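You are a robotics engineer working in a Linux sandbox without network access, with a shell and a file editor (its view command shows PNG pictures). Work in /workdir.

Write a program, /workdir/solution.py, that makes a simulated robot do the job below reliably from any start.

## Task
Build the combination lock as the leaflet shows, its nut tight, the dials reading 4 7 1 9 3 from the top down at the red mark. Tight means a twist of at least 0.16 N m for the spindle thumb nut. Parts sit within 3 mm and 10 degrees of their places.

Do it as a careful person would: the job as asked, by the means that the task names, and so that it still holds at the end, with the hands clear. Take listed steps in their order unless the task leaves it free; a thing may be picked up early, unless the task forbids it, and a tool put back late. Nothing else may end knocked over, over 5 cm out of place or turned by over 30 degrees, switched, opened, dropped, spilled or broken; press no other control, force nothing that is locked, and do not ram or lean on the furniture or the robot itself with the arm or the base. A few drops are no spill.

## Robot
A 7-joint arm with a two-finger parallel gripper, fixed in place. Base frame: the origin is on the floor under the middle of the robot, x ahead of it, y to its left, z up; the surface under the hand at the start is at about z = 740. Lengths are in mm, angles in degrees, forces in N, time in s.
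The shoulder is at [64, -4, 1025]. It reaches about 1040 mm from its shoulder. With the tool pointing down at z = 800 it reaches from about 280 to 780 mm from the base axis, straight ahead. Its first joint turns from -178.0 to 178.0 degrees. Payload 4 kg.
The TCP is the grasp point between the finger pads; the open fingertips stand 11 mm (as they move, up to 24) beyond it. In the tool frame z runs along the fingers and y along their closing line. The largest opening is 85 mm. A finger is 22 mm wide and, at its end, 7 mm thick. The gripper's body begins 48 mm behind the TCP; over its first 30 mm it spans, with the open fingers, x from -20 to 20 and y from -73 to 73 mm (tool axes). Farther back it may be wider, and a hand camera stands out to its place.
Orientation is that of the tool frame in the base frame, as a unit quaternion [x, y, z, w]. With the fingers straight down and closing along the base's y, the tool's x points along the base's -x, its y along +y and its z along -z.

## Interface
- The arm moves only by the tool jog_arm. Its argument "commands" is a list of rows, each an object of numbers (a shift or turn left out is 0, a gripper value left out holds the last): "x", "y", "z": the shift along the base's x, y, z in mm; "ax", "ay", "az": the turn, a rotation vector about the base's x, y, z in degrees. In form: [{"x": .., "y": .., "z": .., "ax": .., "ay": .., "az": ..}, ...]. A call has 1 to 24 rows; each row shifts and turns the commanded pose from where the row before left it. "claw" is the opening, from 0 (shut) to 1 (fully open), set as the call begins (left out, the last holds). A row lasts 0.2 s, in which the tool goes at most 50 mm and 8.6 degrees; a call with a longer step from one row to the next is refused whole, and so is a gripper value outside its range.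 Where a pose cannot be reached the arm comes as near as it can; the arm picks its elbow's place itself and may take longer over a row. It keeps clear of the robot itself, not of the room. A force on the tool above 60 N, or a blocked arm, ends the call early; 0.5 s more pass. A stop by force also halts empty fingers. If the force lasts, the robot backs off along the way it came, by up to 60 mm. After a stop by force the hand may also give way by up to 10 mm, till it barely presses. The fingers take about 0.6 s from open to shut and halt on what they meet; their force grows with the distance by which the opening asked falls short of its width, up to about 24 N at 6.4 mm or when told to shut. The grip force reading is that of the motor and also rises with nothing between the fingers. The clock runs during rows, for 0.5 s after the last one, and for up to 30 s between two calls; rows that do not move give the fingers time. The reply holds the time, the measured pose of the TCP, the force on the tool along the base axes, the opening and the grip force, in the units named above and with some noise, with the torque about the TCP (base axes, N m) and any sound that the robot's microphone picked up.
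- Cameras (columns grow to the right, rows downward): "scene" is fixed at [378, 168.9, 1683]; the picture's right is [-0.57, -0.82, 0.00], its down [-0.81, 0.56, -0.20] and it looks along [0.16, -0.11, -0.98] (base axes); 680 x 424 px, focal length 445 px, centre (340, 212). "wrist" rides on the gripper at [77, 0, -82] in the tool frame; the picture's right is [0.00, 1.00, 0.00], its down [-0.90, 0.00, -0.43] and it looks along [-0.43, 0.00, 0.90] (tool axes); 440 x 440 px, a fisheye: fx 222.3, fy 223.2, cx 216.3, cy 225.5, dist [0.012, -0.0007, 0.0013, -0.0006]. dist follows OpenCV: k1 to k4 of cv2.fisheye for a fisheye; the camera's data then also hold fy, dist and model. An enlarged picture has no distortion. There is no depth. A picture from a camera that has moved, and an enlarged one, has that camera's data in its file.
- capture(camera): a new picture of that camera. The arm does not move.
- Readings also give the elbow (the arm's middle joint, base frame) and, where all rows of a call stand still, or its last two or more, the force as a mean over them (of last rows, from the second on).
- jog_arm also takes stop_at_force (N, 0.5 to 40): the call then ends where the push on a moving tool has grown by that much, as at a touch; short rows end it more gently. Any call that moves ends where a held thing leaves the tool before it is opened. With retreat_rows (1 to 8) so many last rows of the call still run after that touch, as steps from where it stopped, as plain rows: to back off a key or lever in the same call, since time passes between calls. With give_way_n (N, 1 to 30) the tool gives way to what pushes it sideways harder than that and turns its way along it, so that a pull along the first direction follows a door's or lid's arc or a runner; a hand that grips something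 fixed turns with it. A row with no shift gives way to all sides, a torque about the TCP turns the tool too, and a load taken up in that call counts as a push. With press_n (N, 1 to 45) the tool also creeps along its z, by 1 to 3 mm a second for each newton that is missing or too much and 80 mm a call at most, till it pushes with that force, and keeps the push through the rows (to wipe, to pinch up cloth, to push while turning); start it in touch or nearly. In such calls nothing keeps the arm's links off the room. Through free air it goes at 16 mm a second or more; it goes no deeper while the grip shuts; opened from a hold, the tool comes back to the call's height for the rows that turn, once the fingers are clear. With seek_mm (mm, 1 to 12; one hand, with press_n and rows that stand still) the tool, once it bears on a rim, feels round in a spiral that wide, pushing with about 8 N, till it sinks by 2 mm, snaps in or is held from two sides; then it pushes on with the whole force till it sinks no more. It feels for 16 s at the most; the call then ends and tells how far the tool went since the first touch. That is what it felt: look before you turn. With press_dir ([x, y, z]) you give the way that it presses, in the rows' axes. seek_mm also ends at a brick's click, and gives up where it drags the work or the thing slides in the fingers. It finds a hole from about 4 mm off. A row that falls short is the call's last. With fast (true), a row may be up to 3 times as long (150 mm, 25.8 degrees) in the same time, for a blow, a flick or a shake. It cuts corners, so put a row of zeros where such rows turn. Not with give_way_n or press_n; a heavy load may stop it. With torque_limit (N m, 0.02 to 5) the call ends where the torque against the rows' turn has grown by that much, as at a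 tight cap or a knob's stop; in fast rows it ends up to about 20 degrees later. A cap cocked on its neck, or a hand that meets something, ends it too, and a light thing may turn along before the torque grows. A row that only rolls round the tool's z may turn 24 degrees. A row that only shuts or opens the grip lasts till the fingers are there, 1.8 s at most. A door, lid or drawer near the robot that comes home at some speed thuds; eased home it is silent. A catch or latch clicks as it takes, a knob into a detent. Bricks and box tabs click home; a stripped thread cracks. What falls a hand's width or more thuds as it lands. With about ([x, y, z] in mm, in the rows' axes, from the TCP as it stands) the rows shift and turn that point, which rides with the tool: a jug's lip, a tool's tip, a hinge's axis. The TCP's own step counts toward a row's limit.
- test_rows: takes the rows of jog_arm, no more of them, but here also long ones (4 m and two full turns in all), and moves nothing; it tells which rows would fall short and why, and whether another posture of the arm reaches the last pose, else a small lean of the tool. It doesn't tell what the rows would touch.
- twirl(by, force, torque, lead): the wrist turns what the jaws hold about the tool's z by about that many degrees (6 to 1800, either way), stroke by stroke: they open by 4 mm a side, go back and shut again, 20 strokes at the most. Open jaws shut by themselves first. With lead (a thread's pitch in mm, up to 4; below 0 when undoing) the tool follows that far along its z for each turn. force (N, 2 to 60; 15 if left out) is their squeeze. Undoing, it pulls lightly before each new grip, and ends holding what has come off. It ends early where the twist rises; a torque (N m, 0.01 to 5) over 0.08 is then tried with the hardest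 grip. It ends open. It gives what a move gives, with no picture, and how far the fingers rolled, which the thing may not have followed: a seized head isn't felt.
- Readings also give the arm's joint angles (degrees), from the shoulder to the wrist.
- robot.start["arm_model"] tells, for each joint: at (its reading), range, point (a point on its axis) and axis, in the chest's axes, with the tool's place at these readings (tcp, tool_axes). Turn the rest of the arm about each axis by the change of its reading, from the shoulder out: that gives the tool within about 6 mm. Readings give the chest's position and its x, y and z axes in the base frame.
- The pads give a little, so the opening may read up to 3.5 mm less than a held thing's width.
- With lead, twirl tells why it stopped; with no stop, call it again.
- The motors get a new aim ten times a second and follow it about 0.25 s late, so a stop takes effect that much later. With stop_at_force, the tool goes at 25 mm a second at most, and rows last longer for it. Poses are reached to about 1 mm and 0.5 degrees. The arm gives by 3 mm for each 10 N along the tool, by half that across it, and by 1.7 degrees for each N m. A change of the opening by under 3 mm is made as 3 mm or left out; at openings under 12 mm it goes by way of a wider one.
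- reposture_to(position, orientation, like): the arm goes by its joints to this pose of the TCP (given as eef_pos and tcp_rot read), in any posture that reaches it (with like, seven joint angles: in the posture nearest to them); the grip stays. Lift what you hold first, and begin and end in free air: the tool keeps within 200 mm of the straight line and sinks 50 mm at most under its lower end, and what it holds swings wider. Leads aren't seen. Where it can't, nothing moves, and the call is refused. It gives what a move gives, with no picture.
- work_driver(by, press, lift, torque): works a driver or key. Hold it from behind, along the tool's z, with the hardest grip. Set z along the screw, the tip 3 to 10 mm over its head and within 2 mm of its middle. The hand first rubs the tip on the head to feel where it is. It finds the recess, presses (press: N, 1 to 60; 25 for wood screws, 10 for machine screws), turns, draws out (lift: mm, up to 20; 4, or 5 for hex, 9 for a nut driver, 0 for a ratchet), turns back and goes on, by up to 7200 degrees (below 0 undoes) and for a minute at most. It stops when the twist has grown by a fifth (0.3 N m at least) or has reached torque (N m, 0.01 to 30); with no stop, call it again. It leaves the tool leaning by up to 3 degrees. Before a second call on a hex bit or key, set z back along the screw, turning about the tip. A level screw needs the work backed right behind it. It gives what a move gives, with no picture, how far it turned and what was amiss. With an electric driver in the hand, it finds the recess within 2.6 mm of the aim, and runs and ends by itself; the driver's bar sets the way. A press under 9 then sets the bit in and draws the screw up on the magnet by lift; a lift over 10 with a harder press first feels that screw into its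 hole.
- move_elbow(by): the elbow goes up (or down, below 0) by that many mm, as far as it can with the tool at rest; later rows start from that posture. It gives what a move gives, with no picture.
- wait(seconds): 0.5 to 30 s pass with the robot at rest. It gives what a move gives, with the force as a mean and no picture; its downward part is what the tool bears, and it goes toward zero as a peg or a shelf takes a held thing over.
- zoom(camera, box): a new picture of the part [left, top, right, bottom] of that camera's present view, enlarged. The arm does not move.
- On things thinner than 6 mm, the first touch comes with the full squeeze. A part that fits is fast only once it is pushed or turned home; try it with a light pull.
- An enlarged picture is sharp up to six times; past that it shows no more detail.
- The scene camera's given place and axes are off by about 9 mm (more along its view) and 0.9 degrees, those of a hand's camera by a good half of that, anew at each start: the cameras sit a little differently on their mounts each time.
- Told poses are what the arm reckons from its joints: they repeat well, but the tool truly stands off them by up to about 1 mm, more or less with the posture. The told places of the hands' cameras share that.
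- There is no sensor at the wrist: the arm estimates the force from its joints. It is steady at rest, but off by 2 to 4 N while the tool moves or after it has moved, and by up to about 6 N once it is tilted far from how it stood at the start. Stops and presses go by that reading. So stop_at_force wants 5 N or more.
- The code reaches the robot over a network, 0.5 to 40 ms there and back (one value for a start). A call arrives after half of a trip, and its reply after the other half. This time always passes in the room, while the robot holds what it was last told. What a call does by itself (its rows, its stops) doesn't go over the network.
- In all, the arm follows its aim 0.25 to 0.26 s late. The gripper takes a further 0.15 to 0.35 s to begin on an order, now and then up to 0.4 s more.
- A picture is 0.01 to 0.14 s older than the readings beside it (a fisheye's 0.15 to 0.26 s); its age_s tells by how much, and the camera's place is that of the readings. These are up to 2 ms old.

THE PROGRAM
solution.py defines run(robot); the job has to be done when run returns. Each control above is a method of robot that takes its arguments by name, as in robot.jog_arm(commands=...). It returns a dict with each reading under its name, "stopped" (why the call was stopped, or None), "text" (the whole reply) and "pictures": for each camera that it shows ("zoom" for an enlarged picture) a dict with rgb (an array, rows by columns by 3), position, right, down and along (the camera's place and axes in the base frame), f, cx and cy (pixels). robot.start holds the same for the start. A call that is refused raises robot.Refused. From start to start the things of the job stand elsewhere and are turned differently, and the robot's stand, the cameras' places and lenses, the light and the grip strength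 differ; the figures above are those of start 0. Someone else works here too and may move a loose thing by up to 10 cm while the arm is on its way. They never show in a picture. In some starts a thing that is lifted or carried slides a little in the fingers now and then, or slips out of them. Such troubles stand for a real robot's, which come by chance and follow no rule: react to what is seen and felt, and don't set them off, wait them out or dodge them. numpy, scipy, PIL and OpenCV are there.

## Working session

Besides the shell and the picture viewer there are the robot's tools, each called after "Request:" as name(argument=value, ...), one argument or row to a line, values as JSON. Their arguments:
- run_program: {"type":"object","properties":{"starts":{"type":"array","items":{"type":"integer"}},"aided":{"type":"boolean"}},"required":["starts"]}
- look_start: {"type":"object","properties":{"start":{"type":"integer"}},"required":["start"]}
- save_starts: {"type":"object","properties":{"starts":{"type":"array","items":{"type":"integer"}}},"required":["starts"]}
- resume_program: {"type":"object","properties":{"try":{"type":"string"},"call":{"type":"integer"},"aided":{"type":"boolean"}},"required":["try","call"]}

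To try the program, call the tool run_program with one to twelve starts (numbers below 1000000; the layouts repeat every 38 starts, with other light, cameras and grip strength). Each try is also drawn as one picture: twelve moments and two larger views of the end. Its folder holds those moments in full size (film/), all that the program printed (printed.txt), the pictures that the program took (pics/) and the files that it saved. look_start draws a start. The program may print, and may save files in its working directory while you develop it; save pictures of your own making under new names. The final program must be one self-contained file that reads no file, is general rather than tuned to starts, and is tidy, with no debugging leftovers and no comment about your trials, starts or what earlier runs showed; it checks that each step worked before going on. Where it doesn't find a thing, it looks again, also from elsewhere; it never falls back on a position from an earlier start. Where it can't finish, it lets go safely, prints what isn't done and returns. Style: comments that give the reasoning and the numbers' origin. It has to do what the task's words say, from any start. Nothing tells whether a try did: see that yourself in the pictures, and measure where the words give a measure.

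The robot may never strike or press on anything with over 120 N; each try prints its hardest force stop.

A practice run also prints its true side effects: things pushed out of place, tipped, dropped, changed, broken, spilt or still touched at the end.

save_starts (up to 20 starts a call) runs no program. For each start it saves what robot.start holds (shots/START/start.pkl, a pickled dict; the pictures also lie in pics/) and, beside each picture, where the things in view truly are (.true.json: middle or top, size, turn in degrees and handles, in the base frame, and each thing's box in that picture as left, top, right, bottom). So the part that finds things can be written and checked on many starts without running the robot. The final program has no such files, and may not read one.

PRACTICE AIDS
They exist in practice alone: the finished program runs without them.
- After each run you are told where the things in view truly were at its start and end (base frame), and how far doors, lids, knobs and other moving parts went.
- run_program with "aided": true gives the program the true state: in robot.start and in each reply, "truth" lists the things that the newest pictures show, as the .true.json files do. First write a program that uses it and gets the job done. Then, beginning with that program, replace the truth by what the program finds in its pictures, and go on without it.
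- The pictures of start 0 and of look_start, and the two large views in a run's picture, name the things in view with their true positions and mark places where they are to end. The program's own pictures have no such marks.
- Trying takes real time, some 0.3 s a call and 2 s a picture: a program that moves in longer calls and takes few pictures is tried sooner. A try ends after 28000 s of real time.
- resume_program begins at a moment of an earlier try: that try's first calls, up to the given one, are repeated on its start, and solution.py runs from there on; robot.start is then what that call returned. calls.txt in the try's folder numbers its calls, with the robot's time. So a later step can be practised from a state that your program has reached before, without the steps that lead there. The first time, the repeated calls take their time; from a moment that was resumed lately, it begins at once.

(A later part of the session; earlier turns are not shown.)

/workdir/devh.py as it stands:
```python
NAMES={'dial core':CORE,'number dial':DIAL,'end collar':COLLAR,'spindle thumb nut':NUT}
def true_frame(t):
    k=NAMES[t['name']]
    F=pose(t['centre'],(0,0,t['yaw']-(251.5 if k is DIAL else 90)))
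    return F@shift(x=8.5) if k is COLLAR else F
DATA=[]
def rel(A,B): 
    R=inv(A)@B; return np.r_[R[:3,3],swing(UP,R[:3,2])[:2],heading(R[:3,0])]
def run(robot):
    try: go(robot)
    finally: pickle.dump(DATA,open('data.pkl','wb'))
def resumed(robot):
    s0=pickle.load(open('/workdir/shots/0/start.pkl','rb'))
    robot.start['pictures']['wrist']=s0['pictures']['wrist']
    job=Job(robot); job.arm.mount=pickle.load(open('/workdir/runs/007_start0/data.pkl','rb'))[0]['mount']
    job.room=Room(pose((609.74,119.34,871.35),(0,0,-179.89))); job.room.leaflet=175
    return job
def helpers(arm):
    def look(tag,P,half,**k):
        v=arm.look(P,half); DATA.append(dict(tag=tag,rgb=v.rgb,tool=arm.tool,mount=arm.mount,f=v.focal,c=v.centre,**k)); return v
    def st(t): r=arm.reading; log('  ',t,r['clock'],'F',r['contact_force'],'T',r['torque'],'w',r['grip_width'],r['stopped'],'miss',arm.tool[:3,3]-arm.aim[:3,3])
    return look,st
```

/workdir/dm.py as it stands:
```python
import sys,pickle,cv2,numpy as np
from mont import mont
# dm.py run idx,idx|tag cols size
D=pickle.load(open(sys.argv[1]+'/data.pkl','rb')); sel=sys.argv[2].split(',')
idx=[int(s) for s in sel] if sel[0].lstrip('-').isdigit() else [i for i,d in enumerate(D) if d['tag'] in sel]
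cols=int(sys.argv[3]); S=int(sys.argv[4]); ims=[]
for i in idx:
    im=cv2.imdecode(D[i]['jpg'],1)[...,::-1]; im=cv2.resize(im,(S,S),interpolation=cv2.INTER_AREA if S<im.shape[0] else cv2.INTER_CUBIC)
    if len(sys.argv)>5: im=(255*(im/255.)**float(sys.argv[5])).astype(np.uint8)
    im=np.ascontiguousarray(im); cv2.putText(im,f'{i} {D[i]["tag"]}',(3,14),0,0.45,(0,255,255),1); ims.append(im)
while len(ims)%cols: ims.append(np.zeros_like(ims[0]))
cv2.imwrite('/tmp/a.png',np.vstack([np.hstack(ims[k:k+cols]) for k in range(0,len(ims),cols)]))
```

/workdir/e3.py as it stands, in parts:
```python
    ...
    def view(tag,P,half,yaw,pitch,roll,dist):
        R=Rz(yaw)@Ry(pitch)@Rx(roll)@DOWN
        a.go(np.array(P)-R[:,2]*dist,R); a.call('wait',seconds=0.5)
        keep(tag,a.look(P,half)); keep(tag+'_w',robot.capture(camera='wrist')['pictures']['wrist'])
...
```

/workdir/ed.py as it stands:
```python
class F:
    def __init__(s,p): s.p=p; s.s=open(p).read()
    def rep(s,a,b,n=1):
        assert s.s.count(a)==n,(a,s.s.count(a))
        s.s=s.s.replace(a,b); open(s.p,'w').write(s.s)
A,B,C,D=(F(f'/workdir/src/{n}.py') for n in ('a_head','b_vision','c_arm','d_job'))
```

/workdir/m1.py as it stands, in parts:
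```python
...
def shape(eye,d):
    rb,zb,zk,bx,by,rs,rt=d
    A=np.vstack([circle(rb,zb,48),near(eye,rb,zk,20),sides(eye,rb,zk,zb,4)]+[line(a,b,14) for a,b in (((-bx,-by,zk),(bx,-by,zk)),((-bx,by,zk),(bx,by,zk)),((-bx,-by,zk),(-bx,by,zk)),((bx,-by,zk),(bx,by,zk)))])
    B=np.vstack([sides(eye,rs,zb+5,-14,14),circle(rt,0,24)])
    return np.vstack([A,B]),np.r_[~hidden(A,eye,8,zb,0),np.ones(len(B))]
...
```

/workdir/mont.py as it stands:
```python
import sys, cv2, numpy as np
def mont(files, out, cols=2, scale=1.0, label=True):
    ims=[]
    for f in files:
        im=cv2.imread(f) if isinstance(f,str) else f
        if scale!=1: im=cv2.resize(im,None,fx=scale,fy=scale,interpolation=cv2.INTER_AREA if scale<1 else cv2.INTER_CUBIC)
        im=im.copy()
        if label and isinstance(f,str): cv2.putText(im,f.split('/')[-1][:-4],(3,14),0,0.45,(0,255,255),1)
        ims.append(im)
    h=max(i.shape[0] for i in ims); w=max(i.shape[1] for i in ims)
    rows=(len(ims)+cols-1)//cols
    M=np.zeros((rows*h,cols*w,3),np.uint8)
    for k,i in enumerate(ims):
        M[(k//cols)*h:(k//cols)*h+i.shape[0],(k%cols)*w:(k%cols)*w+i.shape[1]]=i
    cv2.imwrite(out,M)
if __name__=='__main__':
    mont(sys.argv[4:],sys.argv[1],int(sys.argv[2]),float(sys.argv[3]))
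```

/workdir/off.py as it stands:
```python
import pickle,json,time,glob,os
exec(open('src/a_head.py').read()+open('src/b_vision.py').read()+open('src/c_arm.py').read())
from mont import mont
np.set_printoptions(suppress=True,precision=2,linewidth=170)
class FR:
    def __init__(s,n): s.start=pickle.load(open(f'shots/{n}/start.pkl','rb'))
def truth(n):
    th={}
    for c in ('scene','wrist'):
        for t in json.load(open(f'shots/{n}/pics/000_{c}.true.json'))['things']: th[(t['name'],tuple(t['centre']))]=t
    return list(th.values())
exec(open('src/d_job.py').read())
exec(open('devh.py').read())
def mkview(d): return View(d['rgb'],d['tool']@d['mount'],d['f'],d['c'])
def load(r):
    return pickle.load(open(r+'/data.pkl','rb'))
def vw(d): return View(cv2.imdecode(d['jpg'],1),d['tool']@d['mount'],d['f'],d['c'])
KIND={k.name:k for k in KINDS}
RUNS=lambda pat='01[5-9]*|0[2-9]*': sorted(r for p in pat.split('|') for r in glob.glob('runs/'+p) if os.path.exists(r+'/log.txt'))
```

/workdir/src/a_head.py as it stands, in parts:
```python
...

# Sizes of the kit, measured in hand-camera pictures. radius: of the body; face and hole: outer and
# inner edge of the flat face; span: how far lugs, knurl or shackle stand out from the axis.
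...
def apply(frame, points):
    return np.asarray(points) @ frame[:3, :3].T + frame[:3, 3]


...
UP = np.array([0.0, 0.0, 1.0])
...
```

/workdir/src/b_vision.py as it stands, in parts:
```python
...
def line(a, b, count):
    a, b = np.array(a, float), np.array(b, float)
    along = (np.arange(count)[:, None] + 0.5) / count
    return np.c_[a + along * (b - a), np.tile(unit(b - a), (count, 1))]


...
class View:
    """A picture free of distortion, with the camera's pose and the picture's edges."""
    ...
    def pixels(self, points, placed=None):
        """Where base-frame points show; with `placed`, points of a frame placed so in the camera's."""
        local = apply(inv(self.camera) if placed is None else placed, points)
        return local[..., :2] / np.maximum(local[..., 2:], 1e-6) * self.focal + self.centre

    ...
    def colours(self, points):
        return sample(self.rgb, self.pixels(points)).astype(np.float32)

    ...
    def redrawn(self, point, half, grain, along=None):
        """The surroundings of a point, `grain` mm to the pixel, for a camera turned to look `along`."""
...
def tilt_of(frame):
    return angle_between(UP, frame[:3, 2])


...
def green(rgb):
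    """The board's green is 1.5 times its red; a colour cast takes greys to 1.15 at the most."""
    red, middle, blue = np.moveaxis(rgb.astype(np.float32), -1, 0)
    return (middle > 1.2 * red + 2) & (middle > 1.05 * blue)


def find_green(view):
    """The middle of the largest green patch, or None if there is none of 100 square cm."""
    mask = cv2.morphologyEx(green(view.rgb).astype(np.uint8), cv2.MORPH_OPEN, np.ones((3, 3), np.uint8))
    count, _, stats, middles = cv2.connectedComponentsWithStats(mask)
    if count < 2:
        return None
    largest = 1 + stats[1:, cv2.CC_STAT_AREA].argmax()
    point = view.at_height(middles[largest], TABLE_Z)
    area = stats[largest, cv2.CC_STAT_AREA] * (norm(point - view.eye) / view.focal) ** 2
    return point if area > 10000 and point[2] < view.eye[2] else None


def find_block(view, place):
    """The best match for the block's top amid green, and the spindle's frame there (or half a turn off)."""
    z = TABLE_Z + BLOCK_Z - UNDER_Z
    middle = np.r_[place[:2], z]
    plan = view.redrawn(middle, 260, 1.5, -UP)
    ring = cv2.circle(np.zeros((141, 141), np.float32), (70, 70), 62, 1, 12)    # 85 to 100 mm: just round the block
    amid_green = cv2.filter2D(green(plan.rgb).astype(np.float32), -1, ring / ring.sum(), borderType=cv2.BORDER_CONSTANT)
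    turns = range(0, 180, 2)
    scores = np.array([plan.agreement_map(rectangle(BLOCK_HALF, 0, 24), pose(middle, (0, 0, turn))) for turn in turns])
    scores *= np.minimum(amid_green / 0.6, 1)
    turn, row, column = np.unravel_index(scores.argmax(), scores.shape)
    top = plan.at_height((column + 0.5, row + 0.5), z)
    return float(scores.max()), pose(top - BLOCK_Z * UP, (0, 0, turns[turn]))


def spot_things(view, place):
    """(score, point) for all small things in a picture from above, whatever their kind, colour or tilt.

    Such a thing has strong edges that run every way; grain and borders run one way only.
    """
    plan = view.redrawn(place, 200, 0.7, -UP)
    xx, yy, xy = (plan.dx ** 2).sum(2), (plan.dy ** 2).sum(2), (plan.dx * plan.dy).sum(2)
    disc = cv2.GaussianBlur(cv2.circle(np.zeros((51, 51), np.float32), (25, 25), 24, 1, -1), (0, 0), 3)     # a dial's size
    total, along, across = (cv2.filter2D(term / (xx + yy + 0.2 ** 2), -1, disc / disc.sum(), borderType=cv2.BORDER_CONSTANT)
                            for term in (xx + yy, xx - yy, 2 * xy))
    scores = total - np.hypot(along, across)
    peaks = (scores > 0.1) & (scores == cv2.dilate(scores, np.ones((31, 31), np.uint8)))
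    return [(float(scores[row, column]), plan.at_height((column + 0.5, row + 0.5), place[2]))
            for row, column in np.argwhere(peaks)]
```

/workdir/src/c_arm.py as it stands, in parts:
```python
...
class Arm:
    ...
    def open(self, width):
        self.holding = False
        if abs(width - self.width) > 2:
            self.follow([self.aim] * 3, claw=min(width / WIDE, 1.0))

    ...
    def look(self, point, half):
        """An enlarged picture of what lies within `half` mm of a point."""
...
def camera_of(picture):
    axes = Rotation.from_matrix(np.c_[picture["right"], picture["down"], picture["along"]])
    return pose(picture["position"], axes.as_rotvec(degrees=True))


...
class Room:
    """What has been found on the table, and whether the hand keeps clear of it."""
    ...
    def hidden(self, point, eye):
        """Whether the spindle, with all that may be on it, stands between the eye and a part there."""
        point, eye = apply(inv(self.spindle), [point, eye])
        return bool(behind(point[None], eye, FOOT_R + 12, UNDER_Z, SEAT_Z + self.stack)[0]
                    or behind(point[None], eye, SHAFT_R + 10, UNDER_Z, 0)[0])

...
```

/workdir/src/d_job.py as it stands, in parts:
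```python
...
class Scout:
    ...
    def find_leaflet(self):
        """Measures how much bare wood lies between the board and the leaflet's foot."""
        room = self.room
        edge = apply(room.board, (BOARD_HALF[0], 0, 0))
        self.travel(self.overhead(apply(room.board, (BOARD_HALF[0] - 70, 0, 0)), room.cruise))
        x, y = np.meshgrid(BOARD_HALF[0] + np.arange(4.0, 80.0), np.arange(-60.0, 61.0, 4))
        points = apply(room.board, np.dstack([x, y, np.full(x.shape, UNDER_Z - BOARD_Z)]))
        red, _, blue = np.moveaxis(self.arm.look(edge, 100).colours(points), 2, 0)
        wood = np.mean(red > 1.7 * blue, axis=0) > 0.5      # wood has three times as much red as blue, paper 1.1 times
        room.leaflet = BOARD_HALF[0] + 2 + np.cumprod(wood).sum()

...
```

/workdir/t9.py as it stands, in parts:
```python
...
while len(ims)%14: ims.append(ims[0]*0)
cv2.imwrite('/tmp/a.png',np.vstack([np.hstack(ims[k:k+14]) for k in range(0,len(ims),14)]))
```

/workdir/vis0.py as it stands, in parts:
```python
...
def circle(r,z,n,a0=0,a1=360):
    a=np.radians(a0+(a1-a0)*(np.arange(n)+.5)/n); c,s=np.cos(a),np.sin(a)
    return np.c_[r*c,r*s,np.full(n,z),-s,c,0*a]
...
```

Request:
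run_program(
  starts=[0,7,11],
)

```text
start 0: the program ran to its end; ended at 533 s after 246 calls; force stops 1, the hardest at 60 N; side effects: none; picture: runs/019_start0/film.png
truly, at the start (base frame, mm): dial core middle [540.0, 250.0, 756.0], turned -70.0 degrees; number dial middle [416.0, 40.0, 745.0], turned -109.0 degrees; dial core middle [546.0, 293.0, 756.0], turned -26.0 degrees; number dial middle [538.0, -106.0, 756.0], turned -70.0 degrees; dial core middle [701.0, 44.0, 756.0], turned -136.0 degrees; number dial middle [591.0, 14.0, 756.0], turned 74.0 degrees; dial core middle [657.0, 262.0, 756.0], turned -67.0 degrees; number dial middle [604.0, -96.0, 756.0], turned -65.0 degrees; dial core middle [715.0, 102.0, 756.0], turned 114.0 degrees; number dial middle [678.0, -95.0, 756.0], turned 152.0 degrees; end collar middle [506.0, 191.0, 758.0], turned 135.0 degrees; spindle thumb nut middle [375.0, 157.0, 746.0], turned -4.0 degrees; lock spindle middle [610.0, 112.0, 811.0], turned -90.0 degrees; combination lock board middle [610.0, 120.0, 745.0], turned -90.0 degrees
truly, at the end (base frame, mm): dial core middle [540.0, 250.0, 756.0], turned -70.0 degrees; number dial middle [416.0, 40.0, 745.0], turned -109.0 degrees; dial core middle [546.0, 293.0, 756.0], turned -26.0 degrees; number dial middle [538.0, -106.0, 756.0], turned -70.0 degrees; dial core middle [701.0, 44.0, 756.0], turned -136.0 degrees; number dial middle [586.0, -29.0, 756.0], turned 37.0 degrees; dial core middle [657.0, 262.0, 756.0], turned -67.0 degrees; number dial middle [604.0, -96.0, 756.0], turned -65.0 degrees; dial core middle [715.0, 102.0, 756.0], turned 114.0 degrees; number dial middle [678.0, -95.0, 756.0], turned 152.0 degrees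; end collar middle [546.0, 42.0, 765.0], turned -159.0 degrees; spindle thumb nut middle [375.0, 157.0, 746.0], turned -4.0 degrees
dial lie True [590.4  13.5 755.5] tilt 180.0 yaw -177.2 t 118.7
   hold [-8.   0.  23.1] pitch 125.0 roll 0.0 side 72
dial lie True [585.9 -32.2 755.5] tilt 0.0 yaw -24.1 t 180.3
dial lie False [585.9 -32.2 755.5] tilt 180.0 yaw -24.1 t 180.3
   hold [-8.   0.  23.3] pitch 120.0 roll 0.0 side -108
dial lie False [585.9 -29.4 755.5] tilt 0.0 yaw 146.4 t 224.6
collar lie True [512.  196.6 757.7] tilt 180.0 yaw 45.4 t 224.6
   hold [ 6.5  0.  21. ] pitch -135.0 roll 0.0 side 171
Traceback (most recent call last):
  File "solution.py", line 1495, in run
    try: _run(robot)
         ~~~~^^^^^^^
  File "solution.py", line 1527, in _run
    part=right(kind,part)
  File "solution.py", line 1521, in right
    job.scout.survey(job.lost_near,need)
    ~~~~~~~~~~~~~~~~^^^^^^^^^^^^^^^^^^^^
  File "solution.py", line 1449, in g
    r=f(self,*a,**k)
  File "solution.py", line 948, in survey
    examine(sorted(doubtful, key=lambda spot: -spot[0])[:40])
    ~~~~~~~^^^^^^^^^^^^^^^^^^^^^^^^^^^^^^^^^^^^^^^^^^^^^^^^^^
  File "solution.py", line 933, in examine
    self.identify(point, missing())
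    ~~~~~~~~~~~~~^^^^^^^^^^^^^^^^^^
  File "solution.py", line 1449, in g
    r=f(self,*a,**k)
  File "solution.py", line 968, in identify
    self.travel(tool)
    ~~~~~~~~~~~^^^^^^
  File "solution.py", line 837, in travel
    raise Trouble("the arm stopped on its way")
<run_path>.Trouble: the arm stopped on its way

start 7: the program ran to its end; ended at 336 s after 163 calls; force stops 1, the hardest at 60 N; side effects: none; picture: runs/019_start7/film.png
truly, at the start (base frame, mm): dial core middle [640.0, 350.0, 756.0], turned -70.0 degrees; number dial middle [486.0, 108.0, 745.0], turned 57.0 degrees; dial core middle [647.0, 408.0, 756.0], turned -111.0 degrees; number dial middle [563.0, 26.0, 756.0], turned 51.0 degrees; dial core middle [693.0, 328.0, 756.0], turned -163.0 degrees; number dial middle [709.0, 107.0, 756.0], turned 104.0 degrees; dial core middle [839.0, 323.0, 756.0], turned -63.0 degrees; number dial middle [710.0, 20.0, 756.0], turned -50.0 degrees; dial core middle [843.0, 275.0, 756.0], turned -169.0 degrees; number dial middle [768.0, 94.0, 756.0], turned -5.0 degrees; end collar middle [526.0, 305.0, 747.0], turned 4.0 degrees; spindle thumb nut middle [605.0, 170.0, 757.0], turned -90.0 degrees; lock spindle middle [710.0, 212.0, 811.0], turned -90.0 degrees
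truly, at the end (base frame, mm): dial core middle [640.0, 350.0, 756.0], turned -70.0 degrees; number dial middle [486.0, 108.0, 745.0], turned 57.0 degrees; dial core middle [647.0, 408.0, 756.0], turned -111.0 degrees; number dial middle [563.0, 26.0, 756.0], turned 51.0 degrees; dial core middle [693.0, 328.0, 756.0], turned -163.0 degrees; number dial middle [689.0, 70.0, 756.0], turned 121.0 degrees; dial core middle [839.0, 323.0, 756.0], turned -63.0 degrees; number dial middle [644.0, 16.0, 756.0], turned -49.0 degrees; dial core middle [843.0, 275.0, 756.0], turned -169.0 degrees; number dial middle [768.0, 94.0, 756.0], turned -5.0 degrees; end collar middle [585.0, -80.0, 765.0], turned 40.0 degrees; spindle thumb nut middle [605.0, 170.0, 757.0], turned -90.0 degrees
dial lie True [709.3 106.4 755.7] tilt 180.0 yaw -147.1 t 103.2
   hold [-8.   0.  23.3] pitch 120.0 roll 0.0 side 144
dial lie True [688.8  69.7 755.7] tilt 0.0 yaw -92.1 t 155.7
dial lie False [688.8  69.7 755.7] tilt 180.0 yaw -92.1 t 155.7
   hold [-8.   0.  23.3] pitch 120.0 roll 0.0 side -180
dial lie False [688.5  69.7 755.7] tilt 0.0 yaw -131.5 t 215.2
collar lie True [527.3 295.7 746.9] tilt 180.0 yaw -86.5 t 215.2
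   hold [-6.1  0.  22.2] pitch 120.0 roll 0.0 side -18
Traceback (most recent call last):
  File "solution.py", line 1495, in run
    try: _run(robot)
         ~~~~^^^^^^^
  File "solution.py", line 1527, in _run
    part=right(kind,part)
  File "solution.py", line 1521, in right
    job.scout.survey(job.lost_near,need)
    ~~~~~~~~~~~~~~~~^^^^^^^^^^^^^^^^^^^^
  File "solution.py", line 1449, in g
    r=f(self,*a,**k)
  File "solution.py", line 941, in survey
    self.travel(self.overhead(place, room.cruise))
    ~~~~~~~~~~~^^^^^^^^^^^^^^^^^^^^^^^^^^^^^^^^^^^
  File "solution.py", line 837, in travel
    raise Trouble("the arm stopped on its way")
<run_path>.Trouble: the arm stopped on its way

start 11: the program ran to its end; ended at 369 s after 181 calls; force stops 1, the hardest at 79 N; side effects: none; picture: runs/019_start11/film.png
truly, at the start (base frame, mm): dial core middle [591.0, 369.0, 756.0], turned -56.0 degrees; number dial middle [530.0, 109.0, 756.0], turned 17.0 degrees; dial core middle [591.0, 458.0, 756.0], turned 83.0 degrees; number dial middle [544.0, 41.0, 756.0], turned 40.0 degrees; dial core middle [663.0, 305.0, 756.0], turned -143.0 degrees; number dial middle [701.0, 99.0, 756.0], turned -163.0 degrees; dial core middle [767.0, 286.0, 756.0], turned 6.0 degrees; number dial middle [670.0, 15.0, 756.0], turned -179.0 degrees; dial core middle [756.0, 236.0, 756.0], turned -173.0 degrees; number dial middle [767.0, 62.0, 756.0], turned -32.0 degrees; end collar middle [514.0, 331.0, 758.0], turned 92.0 degrees; spindle thumb nut middle [423.0, 276.0, 746.0], turned -63.0 degrees; lock spindle middle [660.0, 212.0, 811.0], turned -90.0 degrees; combination lock board middle [660.0, 220.0, 745.0], turned -90.0 degrees
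truly, at the end (base frame, mm): dial core middle [591.0, 369.0, 756.0], turned -56.0 degrees; number dial middle [530.0, 109.0, 756.0], turned 17.0 degrees; dial core middle [591.0, 458.0, 756.0], turned 83.0 degrees; number dial middle [544.0, 41.0, 756.0], turned 40.0 degrees; dial core middle [663.0, 305.0, 756.0], turned -143.0 degrees; number dial middle [679.0, 72.0, 756.0], turned -139.0 degrees; dial core middle [767.0, 286.0, 756.0], turned 6.0 degrees; number dial middle [670.0, 15.0, 756.0], turned -179.0 degrees; dial core middle [756.0, 236.0, 756.0], turned -173.0 degrees; number dial middle [767.0, 62.0, 756.0], turned -32.0 degrees; end collar middle [591.0, -24.0, 765.0], turned 48.0 degrees; spindle thumb nut middle [423.0, 276.0, 746.0], turned -63.0 degrees
dial lie True [700.8  99.1 755.5] tilt 180.0 yaw -55.4 t 122.1
   hold [-8.   0.  23.3] pitch 120.0 roll 0.0 side -144
dial lie True [676.7  75.1 755.5] tilt 0.0 yaw 171.6 t 188.1
dial lie False [676.7  75.1 755.5] tilt 180.0 yaw 171.6 t 188.1
   hold [-8.   0.  23.3] pitch 120.0 roll 0.0 side 72
dial lie False [678.8  71.1 755.5] tilt 0.0 yaw -29.5 t 239.5
collar lie True [579.6 259.  757.7] tilt 180.0 yaw -0.9 t 239.5
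   hold [-6.2  0.  21.8] pitch 125.0 roll 0.0 side 18
Traceback (most recent call last):
  File "solution.py", line 1495, in run
    try: _run(robot)
         ~~~~^^^^^^^
  File "solution.py", line 1527, in _run
    part=right(kind,part)
  File "solution.py", line 1521, in right
    job.scout.survey(job.lost_near,need)
    ~~~~~~~~~~~~~~~~^^^^^^^^^^^^^^^^^^^^
  File "solution.py", line 1449, in g
    r=f(self,*a,**k)
  File "solution.py", line 941, in survey
    self.travel(self.overhead(place, room.cruise))
    ~~~~~~~~~~~^^^^^^^^^^^^^^^^^^^^^^^^^^^^^^^^^^^
  File "solution.py", line 837, in travel
    raise Trouble("the arm stopped on its way")
<run_path>.Trouble: the arm stopped on its way
```

```bash
cd /workdir && for s in 0 7 11; do echo == $s; tac runs/019_start$s/log.txt | sed '/pick True/q' | tac | cut -c1-250 | grep -v "identify \[" | tail -14; done; python - <<'EOF'
exec(open('off.py').read())
for s in (0,7,11):
    D=load(f'runs/019_start{s}'); k=max(i for i,d in enumerate(D) if d['tag']=='pick'); print(s,k,len(D),[d['tag'][:3] for d in D[k:k+6]])
EOF
```

```text
== 0
  pick True w 33.7 t 243.7 q [-23.7, 49.7, -33.7, 132.0, 31.0, -24.9, -151.7] [0.1s]
  set_down  [2.3s]
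      short [ 521.4 -540.6  908.9] to [ 510.4 -555.   815.6] [-1.1, 3.6, -0.2] stopped in row 22: the force on the tool passed its limit at 60 N (the [-46.3, 47.7, 6.7, 62.3, -5.8, 50.7, 93.6]
    identify RAISED Trouble('the arm stopped on its way') | stopped: stopped in row 22: the force on the tool passed its limit at 60 N (the readings are from after the stop); the commanded pose is now the measured one w 85.1 at [ 521.4 -540.6  908.9]
  survey RAISED Trouble('the arm stopped on its way') | stopped: stopped in row 22: the force on the tool passed its limit at 60 N (the readings are from after the stop); the commanded pose is now the measured one w 85.1 at [ 521.4 -540.6  908.9] t 5
== 7
  pick True w 33.2 t 233.1 q [60.4, 78.3, 7.6, 45.1, 38.5, 96.7, -134.2] [0.1s]
  set_down  [2.1s]
    short [ 532.4 -415.1  928.2] to [ 506.6 -528.2  926.9] [-2.5, 3.4, 1.7] stopped in row 21: the force on the tool passed its limit at 60 N (the [-32.6, 50.2, 22.6, 52.2, -17.5, 80.2, 11.2]
  survey RAISED Trouble('the arm stopped on its way') | stopped: stopped in row 21: the force on the tool passed its limit at 60 N (the readings are from after the stop); the commanded pose is now the measured one w 85.2 at [ 532.4 -415.1  928.2] t 3
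== 11
  pick True w 33.6 t 254.9 q [64.5, 54.5, 15.6, 109.3, 89.7, 40.0, -159.5] [0.1s]
  set_down  [2.1s]
    short [ 468.8 -411.2  940.2] to [ 482.  -548.2  926.7] [2.6, -3.8, -0.6] stopped in row 6: the force on the tool passed its limit at 79 N (the  [-35.5, 45.0, 15.6, 59.5, -5.5, 80.7, 6.8]
  survey RAISED Trouble('the arm stopped on its way') | stopped: stopped in row 6: the force on the tool passed its limit at 79 N (the readings are from after the stop); the commanded pose is now the measured one w 84.8 at [ 468.8 -411.2  940.2] t 36
0 41 83 ['pic', 'ide', 'ide', 'ide', 'sur', 'sur']
7 35 55 ['pic', 'ide', 'ide', 'ide', 'sur', 'sur']
11 39 60 ['pic', 'ide', 'ide', 'ide', 'sur', 'sur']
```

View /workdir/runs/019_start11/film.png

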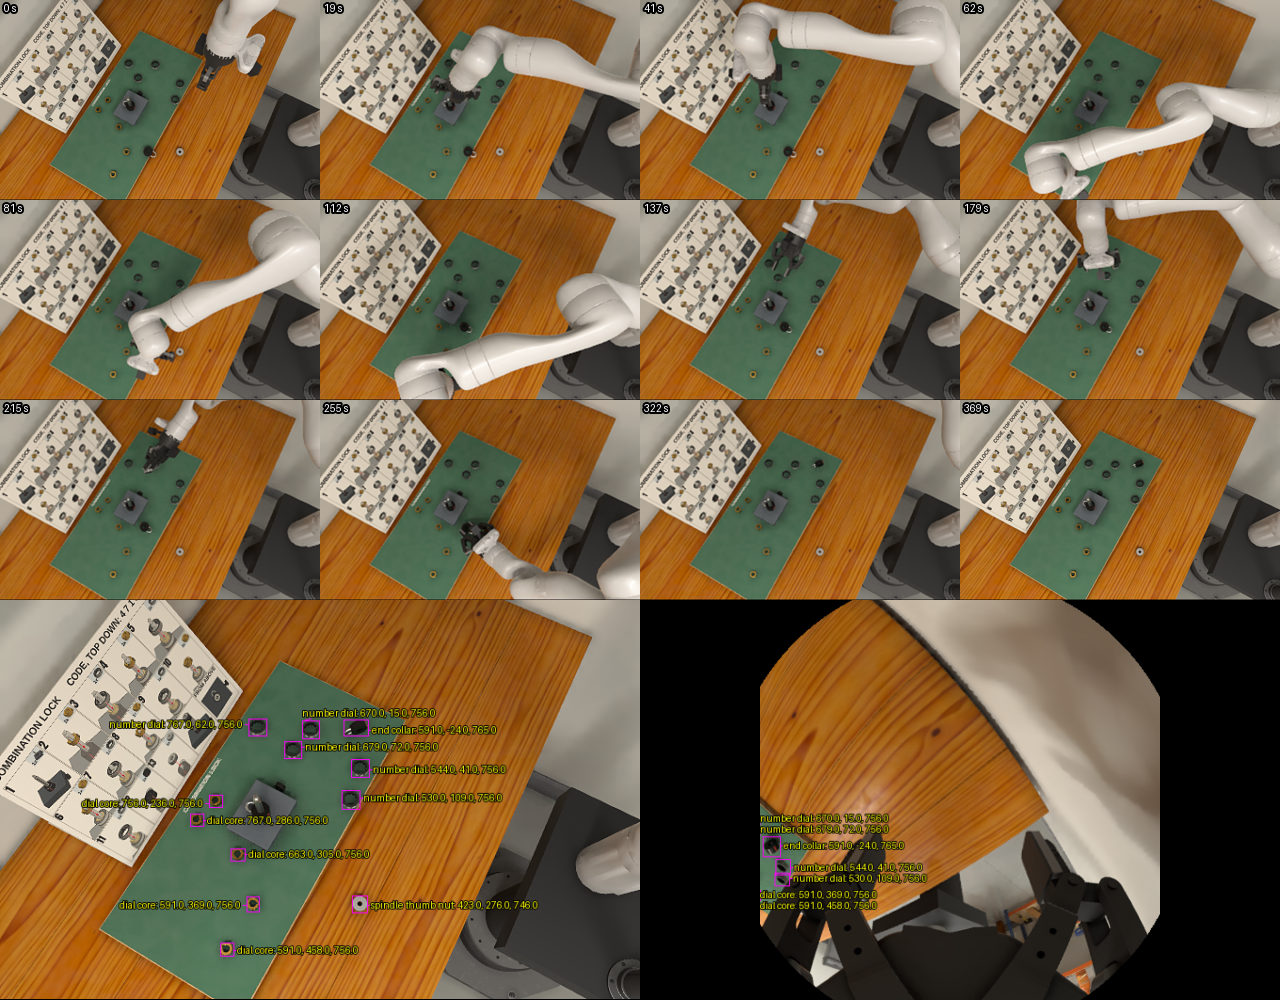

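```bash
cd /workdir && cat > t10.py <<'EOF'
exec(open('off.py').read())
ims=[]
for n in range(20):
    p=FR(n).start['pictures']['scene']; v=View(p['rgb'],camera_of(p),p['f'],(p['cx'],p['cy']))
    y,x=np.meshgrid(np.arange(1100,-800,-6.),np.arange(1250,100,-6.))
    im=v.colours(np.dstack([x,y,np.full(x.shape,740.)])).astype(np.uint8)[...,::-1].copy()
    for Y in range(-600,1001,200): cv2.line(im,(int((1100-Y)/6),im.shape[0]-6),(int((1100-Y)/6),im.shape[0]),(0,255,255) if Y else (0,0,255))
    for X in range(200,1201,200): cv2.line(im,(0,int((1250-X)/6)),(6,int((1250-X)/6)),(0,255,255))
    cv2.putText(im,str(n),(8,14),0,0.5,(0,255,255)); ims.append(im)
cv2.imwrite('/tmp/a.png',np.vstack([np.hstack(ims[k:k+4]) for k in range(0,20,4)]))
EOF
python t10.py
```

```text
(no output)
```

View /tmp/a.png

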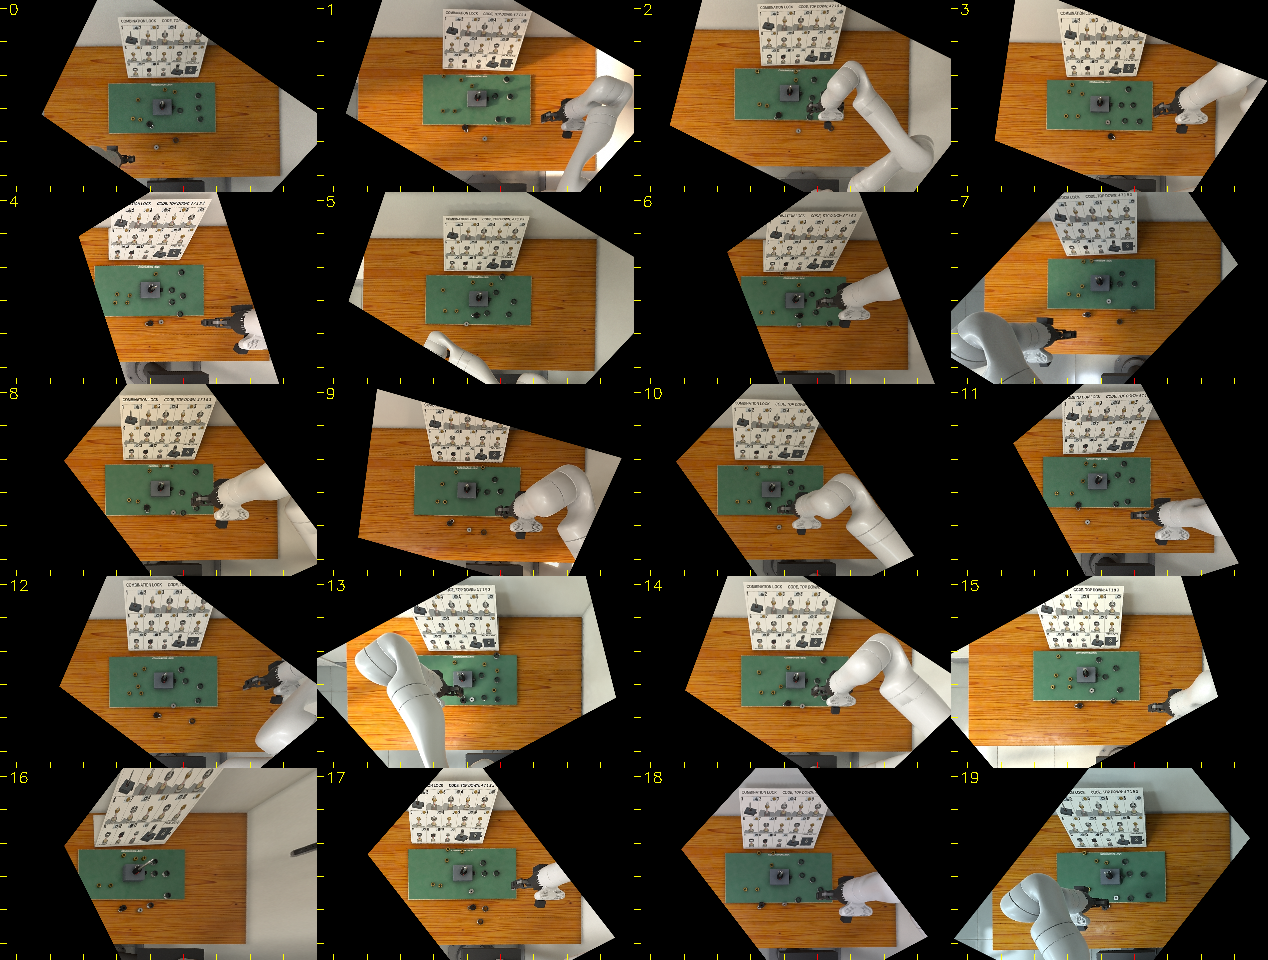

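```bash
cd /workdir && python dm.py runs/019_start0 42,43,44 3 400 0.7 && cp /tmp/a.png /tmp/a0.png && python dm.py runs/019_start7 36,37,38 3 400 0.7 && cp /tmp/a.png /tmp/a1.png && python - <<'EOF'
exec(open('off.py').read())
cv2.imwrite('/tmp/a.png',np.vstack([cv2.imread('/tmp/a0.png'),cv2.imread('/tmp/a1.png')]))
for s,k in ((0,44),(7,38),(11,42)):
    D=load(f'runs/019_start{s}')
    for c in D[k]['calls']:
        if len(c['views'])>1: print(s,D[k]['P'],c['kind'],c['frame'][:3,3],tilt_of(c['frame']),c['fit'],c['read'])
EOF
```

```text
0 [509.87  29.2  767.72] collar [531.98  31.99 771.85] 152.79523720167737 0.20404605875752466 False
7 [610.15 -50.08 791.77] collar [601.27 -65.4  782.74] 100.82383188031689 0.14548846107596483 False
11 [559.87 -49.78 804.21] collar [568.44 -61.9  809.04] 63.878549712452376 0.1767715601577475 True
```

View /tmp/a.png

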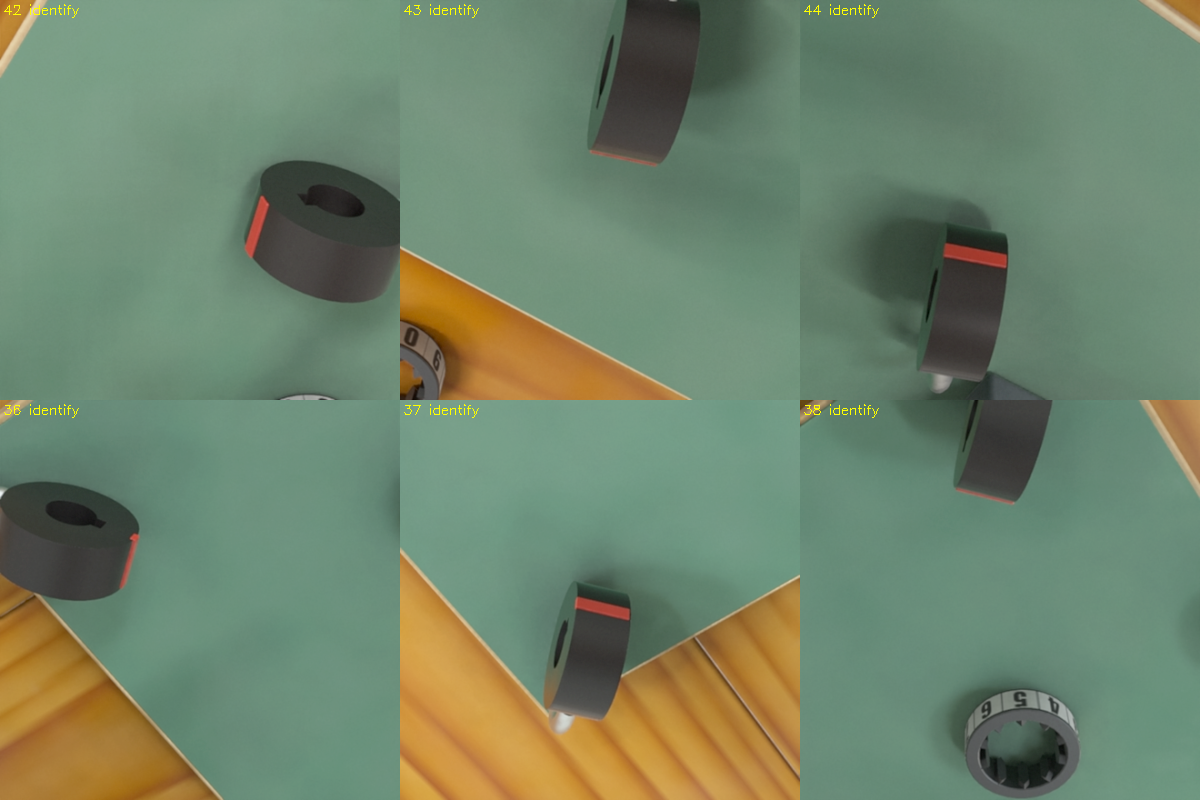

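```bash
cd /workdir && cat > t11.py <<'EOF'
exec(open('off.py').read())
def plain(rgb):
    r,g,b=np.moveaxis(rgb.astype(np.float32),-1,0)
    return green(rgb)|(r>1.7*b+4)&(r>1.1*g)
rows=[]; ims=[]
for r in RUNS():
    D=load(r); S=D[-1]['spindle']; room=Room(S); room.leaflet=D[-1]['leaflet']
    known=[(c['kind'],c['frame'][:3,3]) for d in D for c in d.get('calls',[]) if c['fit']>0.7 and d['tag']=='identify']
    if '019' in r: known.append(('rim',np.array({'0':(540,40,765),'7':(585,-80,765),'1':(591,-24,765)}[r[-1]])))
    for i,d in enumerate(D):
        if d['tag']!='survey': continue
        v=vw(d); place=d['P']+5*UP
        plan=v.redrawn(place,200,0.7,-UP)
        odd=(~plain(cv2.GaussianBlur(plan.rgb,(0,0),1.5))&plan.valid).astype(np.float32)
        disc=cv2.circle(np.zeros((121,121),np.float32),(60,60),21,1,-1); ring=cv2.circle(np.zeros((121,121),np.float32),(60,60),52,1,12)
        blob=cv2.filter2D(odd,-1,disc/disc.sum()-1.5*ring/ring.sum())
        for sc,p in spot_things(v,place):
            if p[0]<250 or apply(inv(room.board),p)[0]>room.leaflet-5 or room.hidden(p,v.eye): continue
            dist,kind=min((norm((p-q)[:2]),k) for k,q in known)
            px=plan.pixels(p).astype(int); b=blob[max(0,px[1]-20):px[1]+20,max(0,px[0]-20):px[0]+20].max()
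            lab=kind if dist<(28 if kind in('collar','rim') else 15) else 'near' if dist<40 else 'clutter'
            rows.append((lab,sc,b,norm((p-place)[:2]),r,i,apply(inv(room.board),p)))
            if lab=='clutter' and sc>0.17:
                im=cv2.getRectSubPix(plan.rgb,(90,90),tuple(map(float,px)))[...,::-1].copy(); cv2.putText(im,f'{sc:.2f} {b:.2f}',(0,10),0,0.35,(0,255,255)); ims.append(im)
pickle.dump(rows,open('/tmp/rows.pkl','wb'))
for lab in ('core','dial','collar','rim','nut','near','clutter'):
    a=np.array([x[1:3] for x in rows if x[0]==lab and x[3]<130]); print(lab,len(a),np.percentile(a[:,0],[0,5,25,50,75,95,100]),np.percentile(a[:,1],[0,5,25,50,75,95,100]))
print(len(ims)); ims=ims[::max(1,len(ims)//112)][:112]
while len(ims)%14: ims.append(ims[0]*0)
cv2.imwrite('/tmp/a.png',np.vstack([np.hstack(ims[k:k+14]) for k in range(0,len(ims),14)]))
EOF
python t11.py
```

```text
core 169 [0.12 0.22 0.27 0.31 0.34 0.39 0.45] [-0.02  0.14  0.26  0.32  0.46  0.77  0.83]
dial 148 [0.19 0.21 0.24 0.26 0.29 0.34 0.37] [0.35 0.39 0.44 0.5  0.56 0.76 0.85]
collar 51 [0.16 0.17 0.22 0.25 0.29 0.32 0.35] [0.71 0.72 0.74 0.83 0.91 0.98 1.  ]
rim 5 [0.1  0.1  0.11 0.12 0.12 0.2  0.21] [0.56 0.58 0.66 0.66 0.68 0.69 0.7 ]
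nut 25 [0.14 0.25 0.27 0.29 0.32 0.37 0.41] [0.55 0.62 0.79 0.82 0.96 0.98 1.  ]
near 10 [0.13 0.15 0.18 0.18 0.19 0.23 0.25] [0.12 0.17 0.24 0.29 0.32 0.62 0.84]
clutter 435 [0.1  0.11 0.14 0.17 0.19 0.22 0.33] [-0.24 -0.08  0.08  0.1   0.2   0.36  0.95]
265
```

View /tmp/a.png

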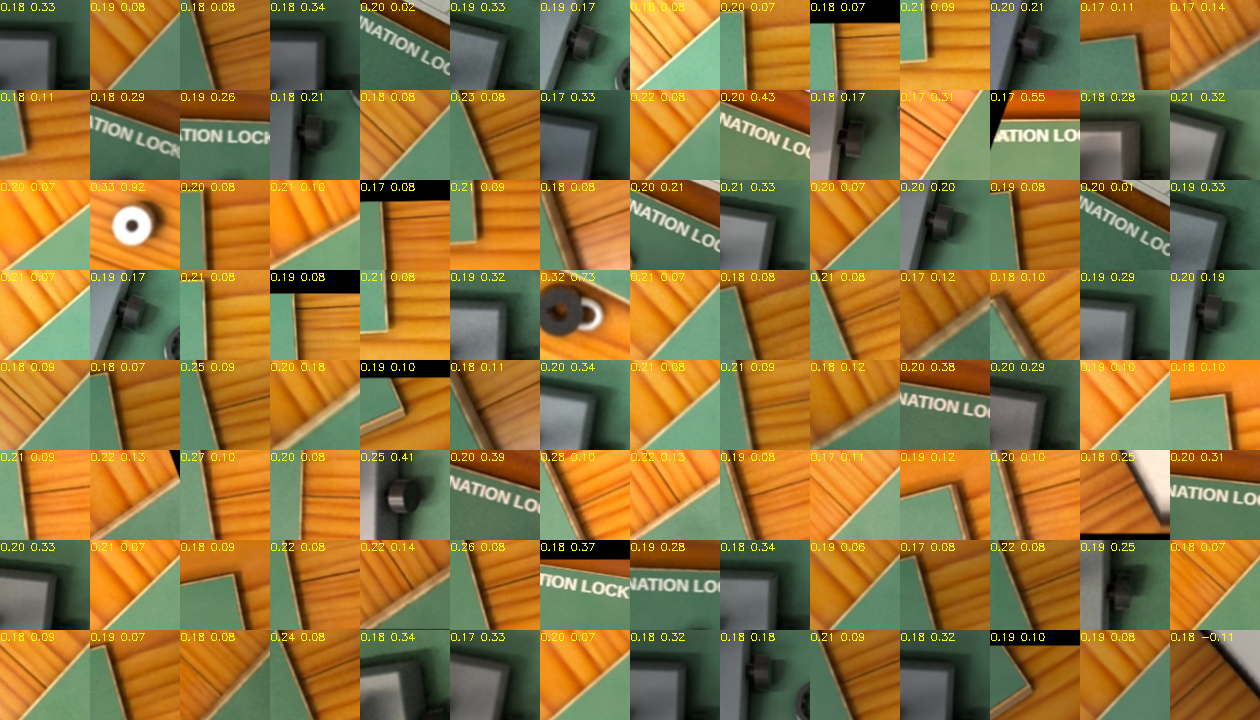

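```bash
cd /workdir && python - <<'EOF'
exec(open('/workdir/ed.py').read())
B.rep('''def find_green(view):''','''def wooden(rgb):
    """The table has three times as much red as blue; paper and steel have 1.1 times as much."""
    red, middle, blue = np.moveaxis(rgb.astype(np.float32), -1, 0)
    return (red > 1.7 * blue + 4) & (red > 1.1 * middle)


def mean_over(image, radius, width=-1):
    """The mean round each pixel: over a disc, or over a ring of the given width."""
    half = radius + abs(width) + 4
    kernel = cv2.GaussianBlur(cv2.circle(np.zeros((2 * half + 1,) * 2, np.float32), (half, half), radius, 1, width), (0, 0), 2)
    return cv2.filter2D(image.astype(np.float32), -1, kernel / kernel.sum(), borderType=cv2.BORDER_CONSTANT)


def find_green(view):''')
B.rep('''    ring = cv2.circle(np.zeros((141, 141), np.float32), (70, 70), 62, 1, 12)    # 85 to 100 mm: just round the block
    amid_green = cv2.filter2D(green(plan.rgb).astype(np.float32), -1, ring / ring.sum(), borderType=cv2.BORDER_CONSTANT)
''','''    amid_green = mean_over(green(plan.rgb), 62, 12)     # 85 to 100 mm out: just round the block
''')
i=B.s.index('    Such a thing has strong edges'); j=B.s.index('    peaks = (scores > 0.1)')
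B.rep(B.s[i:j],'''    Such a thing has strong edges that run every way, while grain and borders run one way only.
    Unless it is of brass, it is also a patch of neither green nor wood amid green or wood.
    """
    plan = view.redrawn(place, 200, 0.7, -UP)      # at this scale a dial's radius is 24 pixels
    xx, yy, xy = (plan.dx ** 2).sum(2), (plan.dy ** 2).sum(2), (plan.dx * plan.dy).sum(2)
    total, along, across = (mean_over(term / (xx + yy + 0.2 ** 2), 24) for term in (xx + yy, xx - yy, 2 * xy))
    smooth = cv2.GaussianBlur(plan.rgb, (0, 0), 1.5)
    odd = plan.valid & ~green(smooth) & ~wooden(smooth)
    scores = total - np.hypot(along, across) + 0.35 * (mean_over(odd, 21) - 1.5 * mean_over(odd, 52, 12)).clip(0, None)
''')
B.rep("peaks = (scores > 0.1)","peaks = (scores > 0.14)")
D.rep('''        red, _, blue = np.moveaxis(self.arm.look(edge, 100).colours(points), 2, 0)
        wood = np.mean(red > 1.7 * blue, axis=0) > 0.5      # wood has three times as much red as blue, paper 1.1 times
''','''        wood = wooden(self.arm.look(edge, 100).colours(points)).mean(axis=0) > 0.5
''')
EOF
cat > t11.py <<'EOF'
exec(open('off.py').read())
rows=[]; ims=[]; multi=[]
for r in RUNS():
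    D=load(r); S=D[-1]['spindle']; room=Room(S); room.leaflet=D[-1]['leaflet']
    known=[(c['kind'],c['frame'][:3,3]) for d in D for c in d.get('calls',[]) if c['fit']>0.7 and d['tag']=='identify']
    multi+=[(round(c['fit'],2),c['kind']) for d in D for c in d.get('calls',[]) if len(c['views'])>1]
    if '019' in r: known.append(('rim',np.array({'0':(540,40,765),'7':(585,-80,765),'1':(591,-24,765)}[r[-1]])))
    for i,d in enumerate(D):
        if d['tag']!='survey': continue
        v=vw(d); place=d['P']+5*UP
        for sc,p in spot_things(v,place):
            if p[0]<250 or apply(inv(room.board),p)[0]>room.leaflet-5 or room.hidden(p,v.eye): continue
            dist,kind=min((norm((p-q)[:2]),k) for k,q in known)
            lab=kind if dist<(28 if kind in('collar','rim') else 15) else 'near' if dist<40 else 'clutter'
            rows.append((lab,sc,dist,norm((p-place)[:2]),r,i,apply(inv(room.board),p)))
            if lab=='clutter' and sc>0.3:
                plan=v.redrawn(p,32,0.7,-UP); im=plan.rgb[:90,:90,::-1].copy(); cv2.putText(im,f'{sc:.2f}',(0,10),0,0.35,(0,255,255)); ims.append(im)
for lab in ('core','dial','collar','rim','nut','near','clutter'):
    a=np.array([x[1:3] for x in rows if x[0]==lab and x[3]<130]); print(lab,len(a),np.percentile(a[:,0],[0,5,25,50,75,95,100]),np.percentile(a[:,1],[50,95,100]))
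print(len(ims),sorted(multi)[::-1][:25]); ims=ims[::max(1,len(ims)//42)][:42]
while len(ims)%14: ims.append(ims[0]*0)
cv2.imwrite('/tmp/a.png',np.vstack([np.hstack(ims[k:k+14]) for k in range(0,len(ims),14)]))
EOF
python t11.py
```

```text
core 165 [0.24 0.29 0.35 0.42 0.5  0.61 0.64] [ 1.54  4.19 10.67]
dial 149 [0.32 0.37 0.4  0.44 0.47 0.54 0.65] [ 2.4   4.66 10.53]
collar 37 [0.41 0.43 0.47 0.49 0.52 0.56 0.58] [16.61 19.14 20.69]
rim 3 [0.32 0.32 0.33 0.33 0.35 0.37 0.37] [11.57 12.43 12.53]
nut 25 [0.3  0.53 0.56 0.61 0.63 0.65 0.67] [ 1.71  5.63 11.51]
near 18 [0.19 0.22 0.23 0.26 0.27 0.31 0.33] [33.46 39.42 39.79]
clutter 548 [0.14 0.15 0.18 0.2  0.22 0.28 0.55] [100.25 232.48 583.16]
58 [(0.88, 'dial'), (0.86, 'collar'), (0.83, 'dial'), (0.81, 'collar'), (0.75, 'nut'), (0.48, 'dial'), (0.42, 'nut'), (0.39, 'nut'), (0.38, 'core'), (0.37, 'collar'), (0.36, 'nut'), (0.35, 'core'), (0.35, 'core'), (0.34, 'core'), (0.33, 'nut'), (0.33, 'nut'), (0.33, 'core'), (0.32, 'core'), (0.31, 'nut'), (0.31, 'core'), (0.31, 'core'), (0.3, 'core'), (0.3, 'core'), (0.3, 'collar'), (0.3, 'collar')]
```

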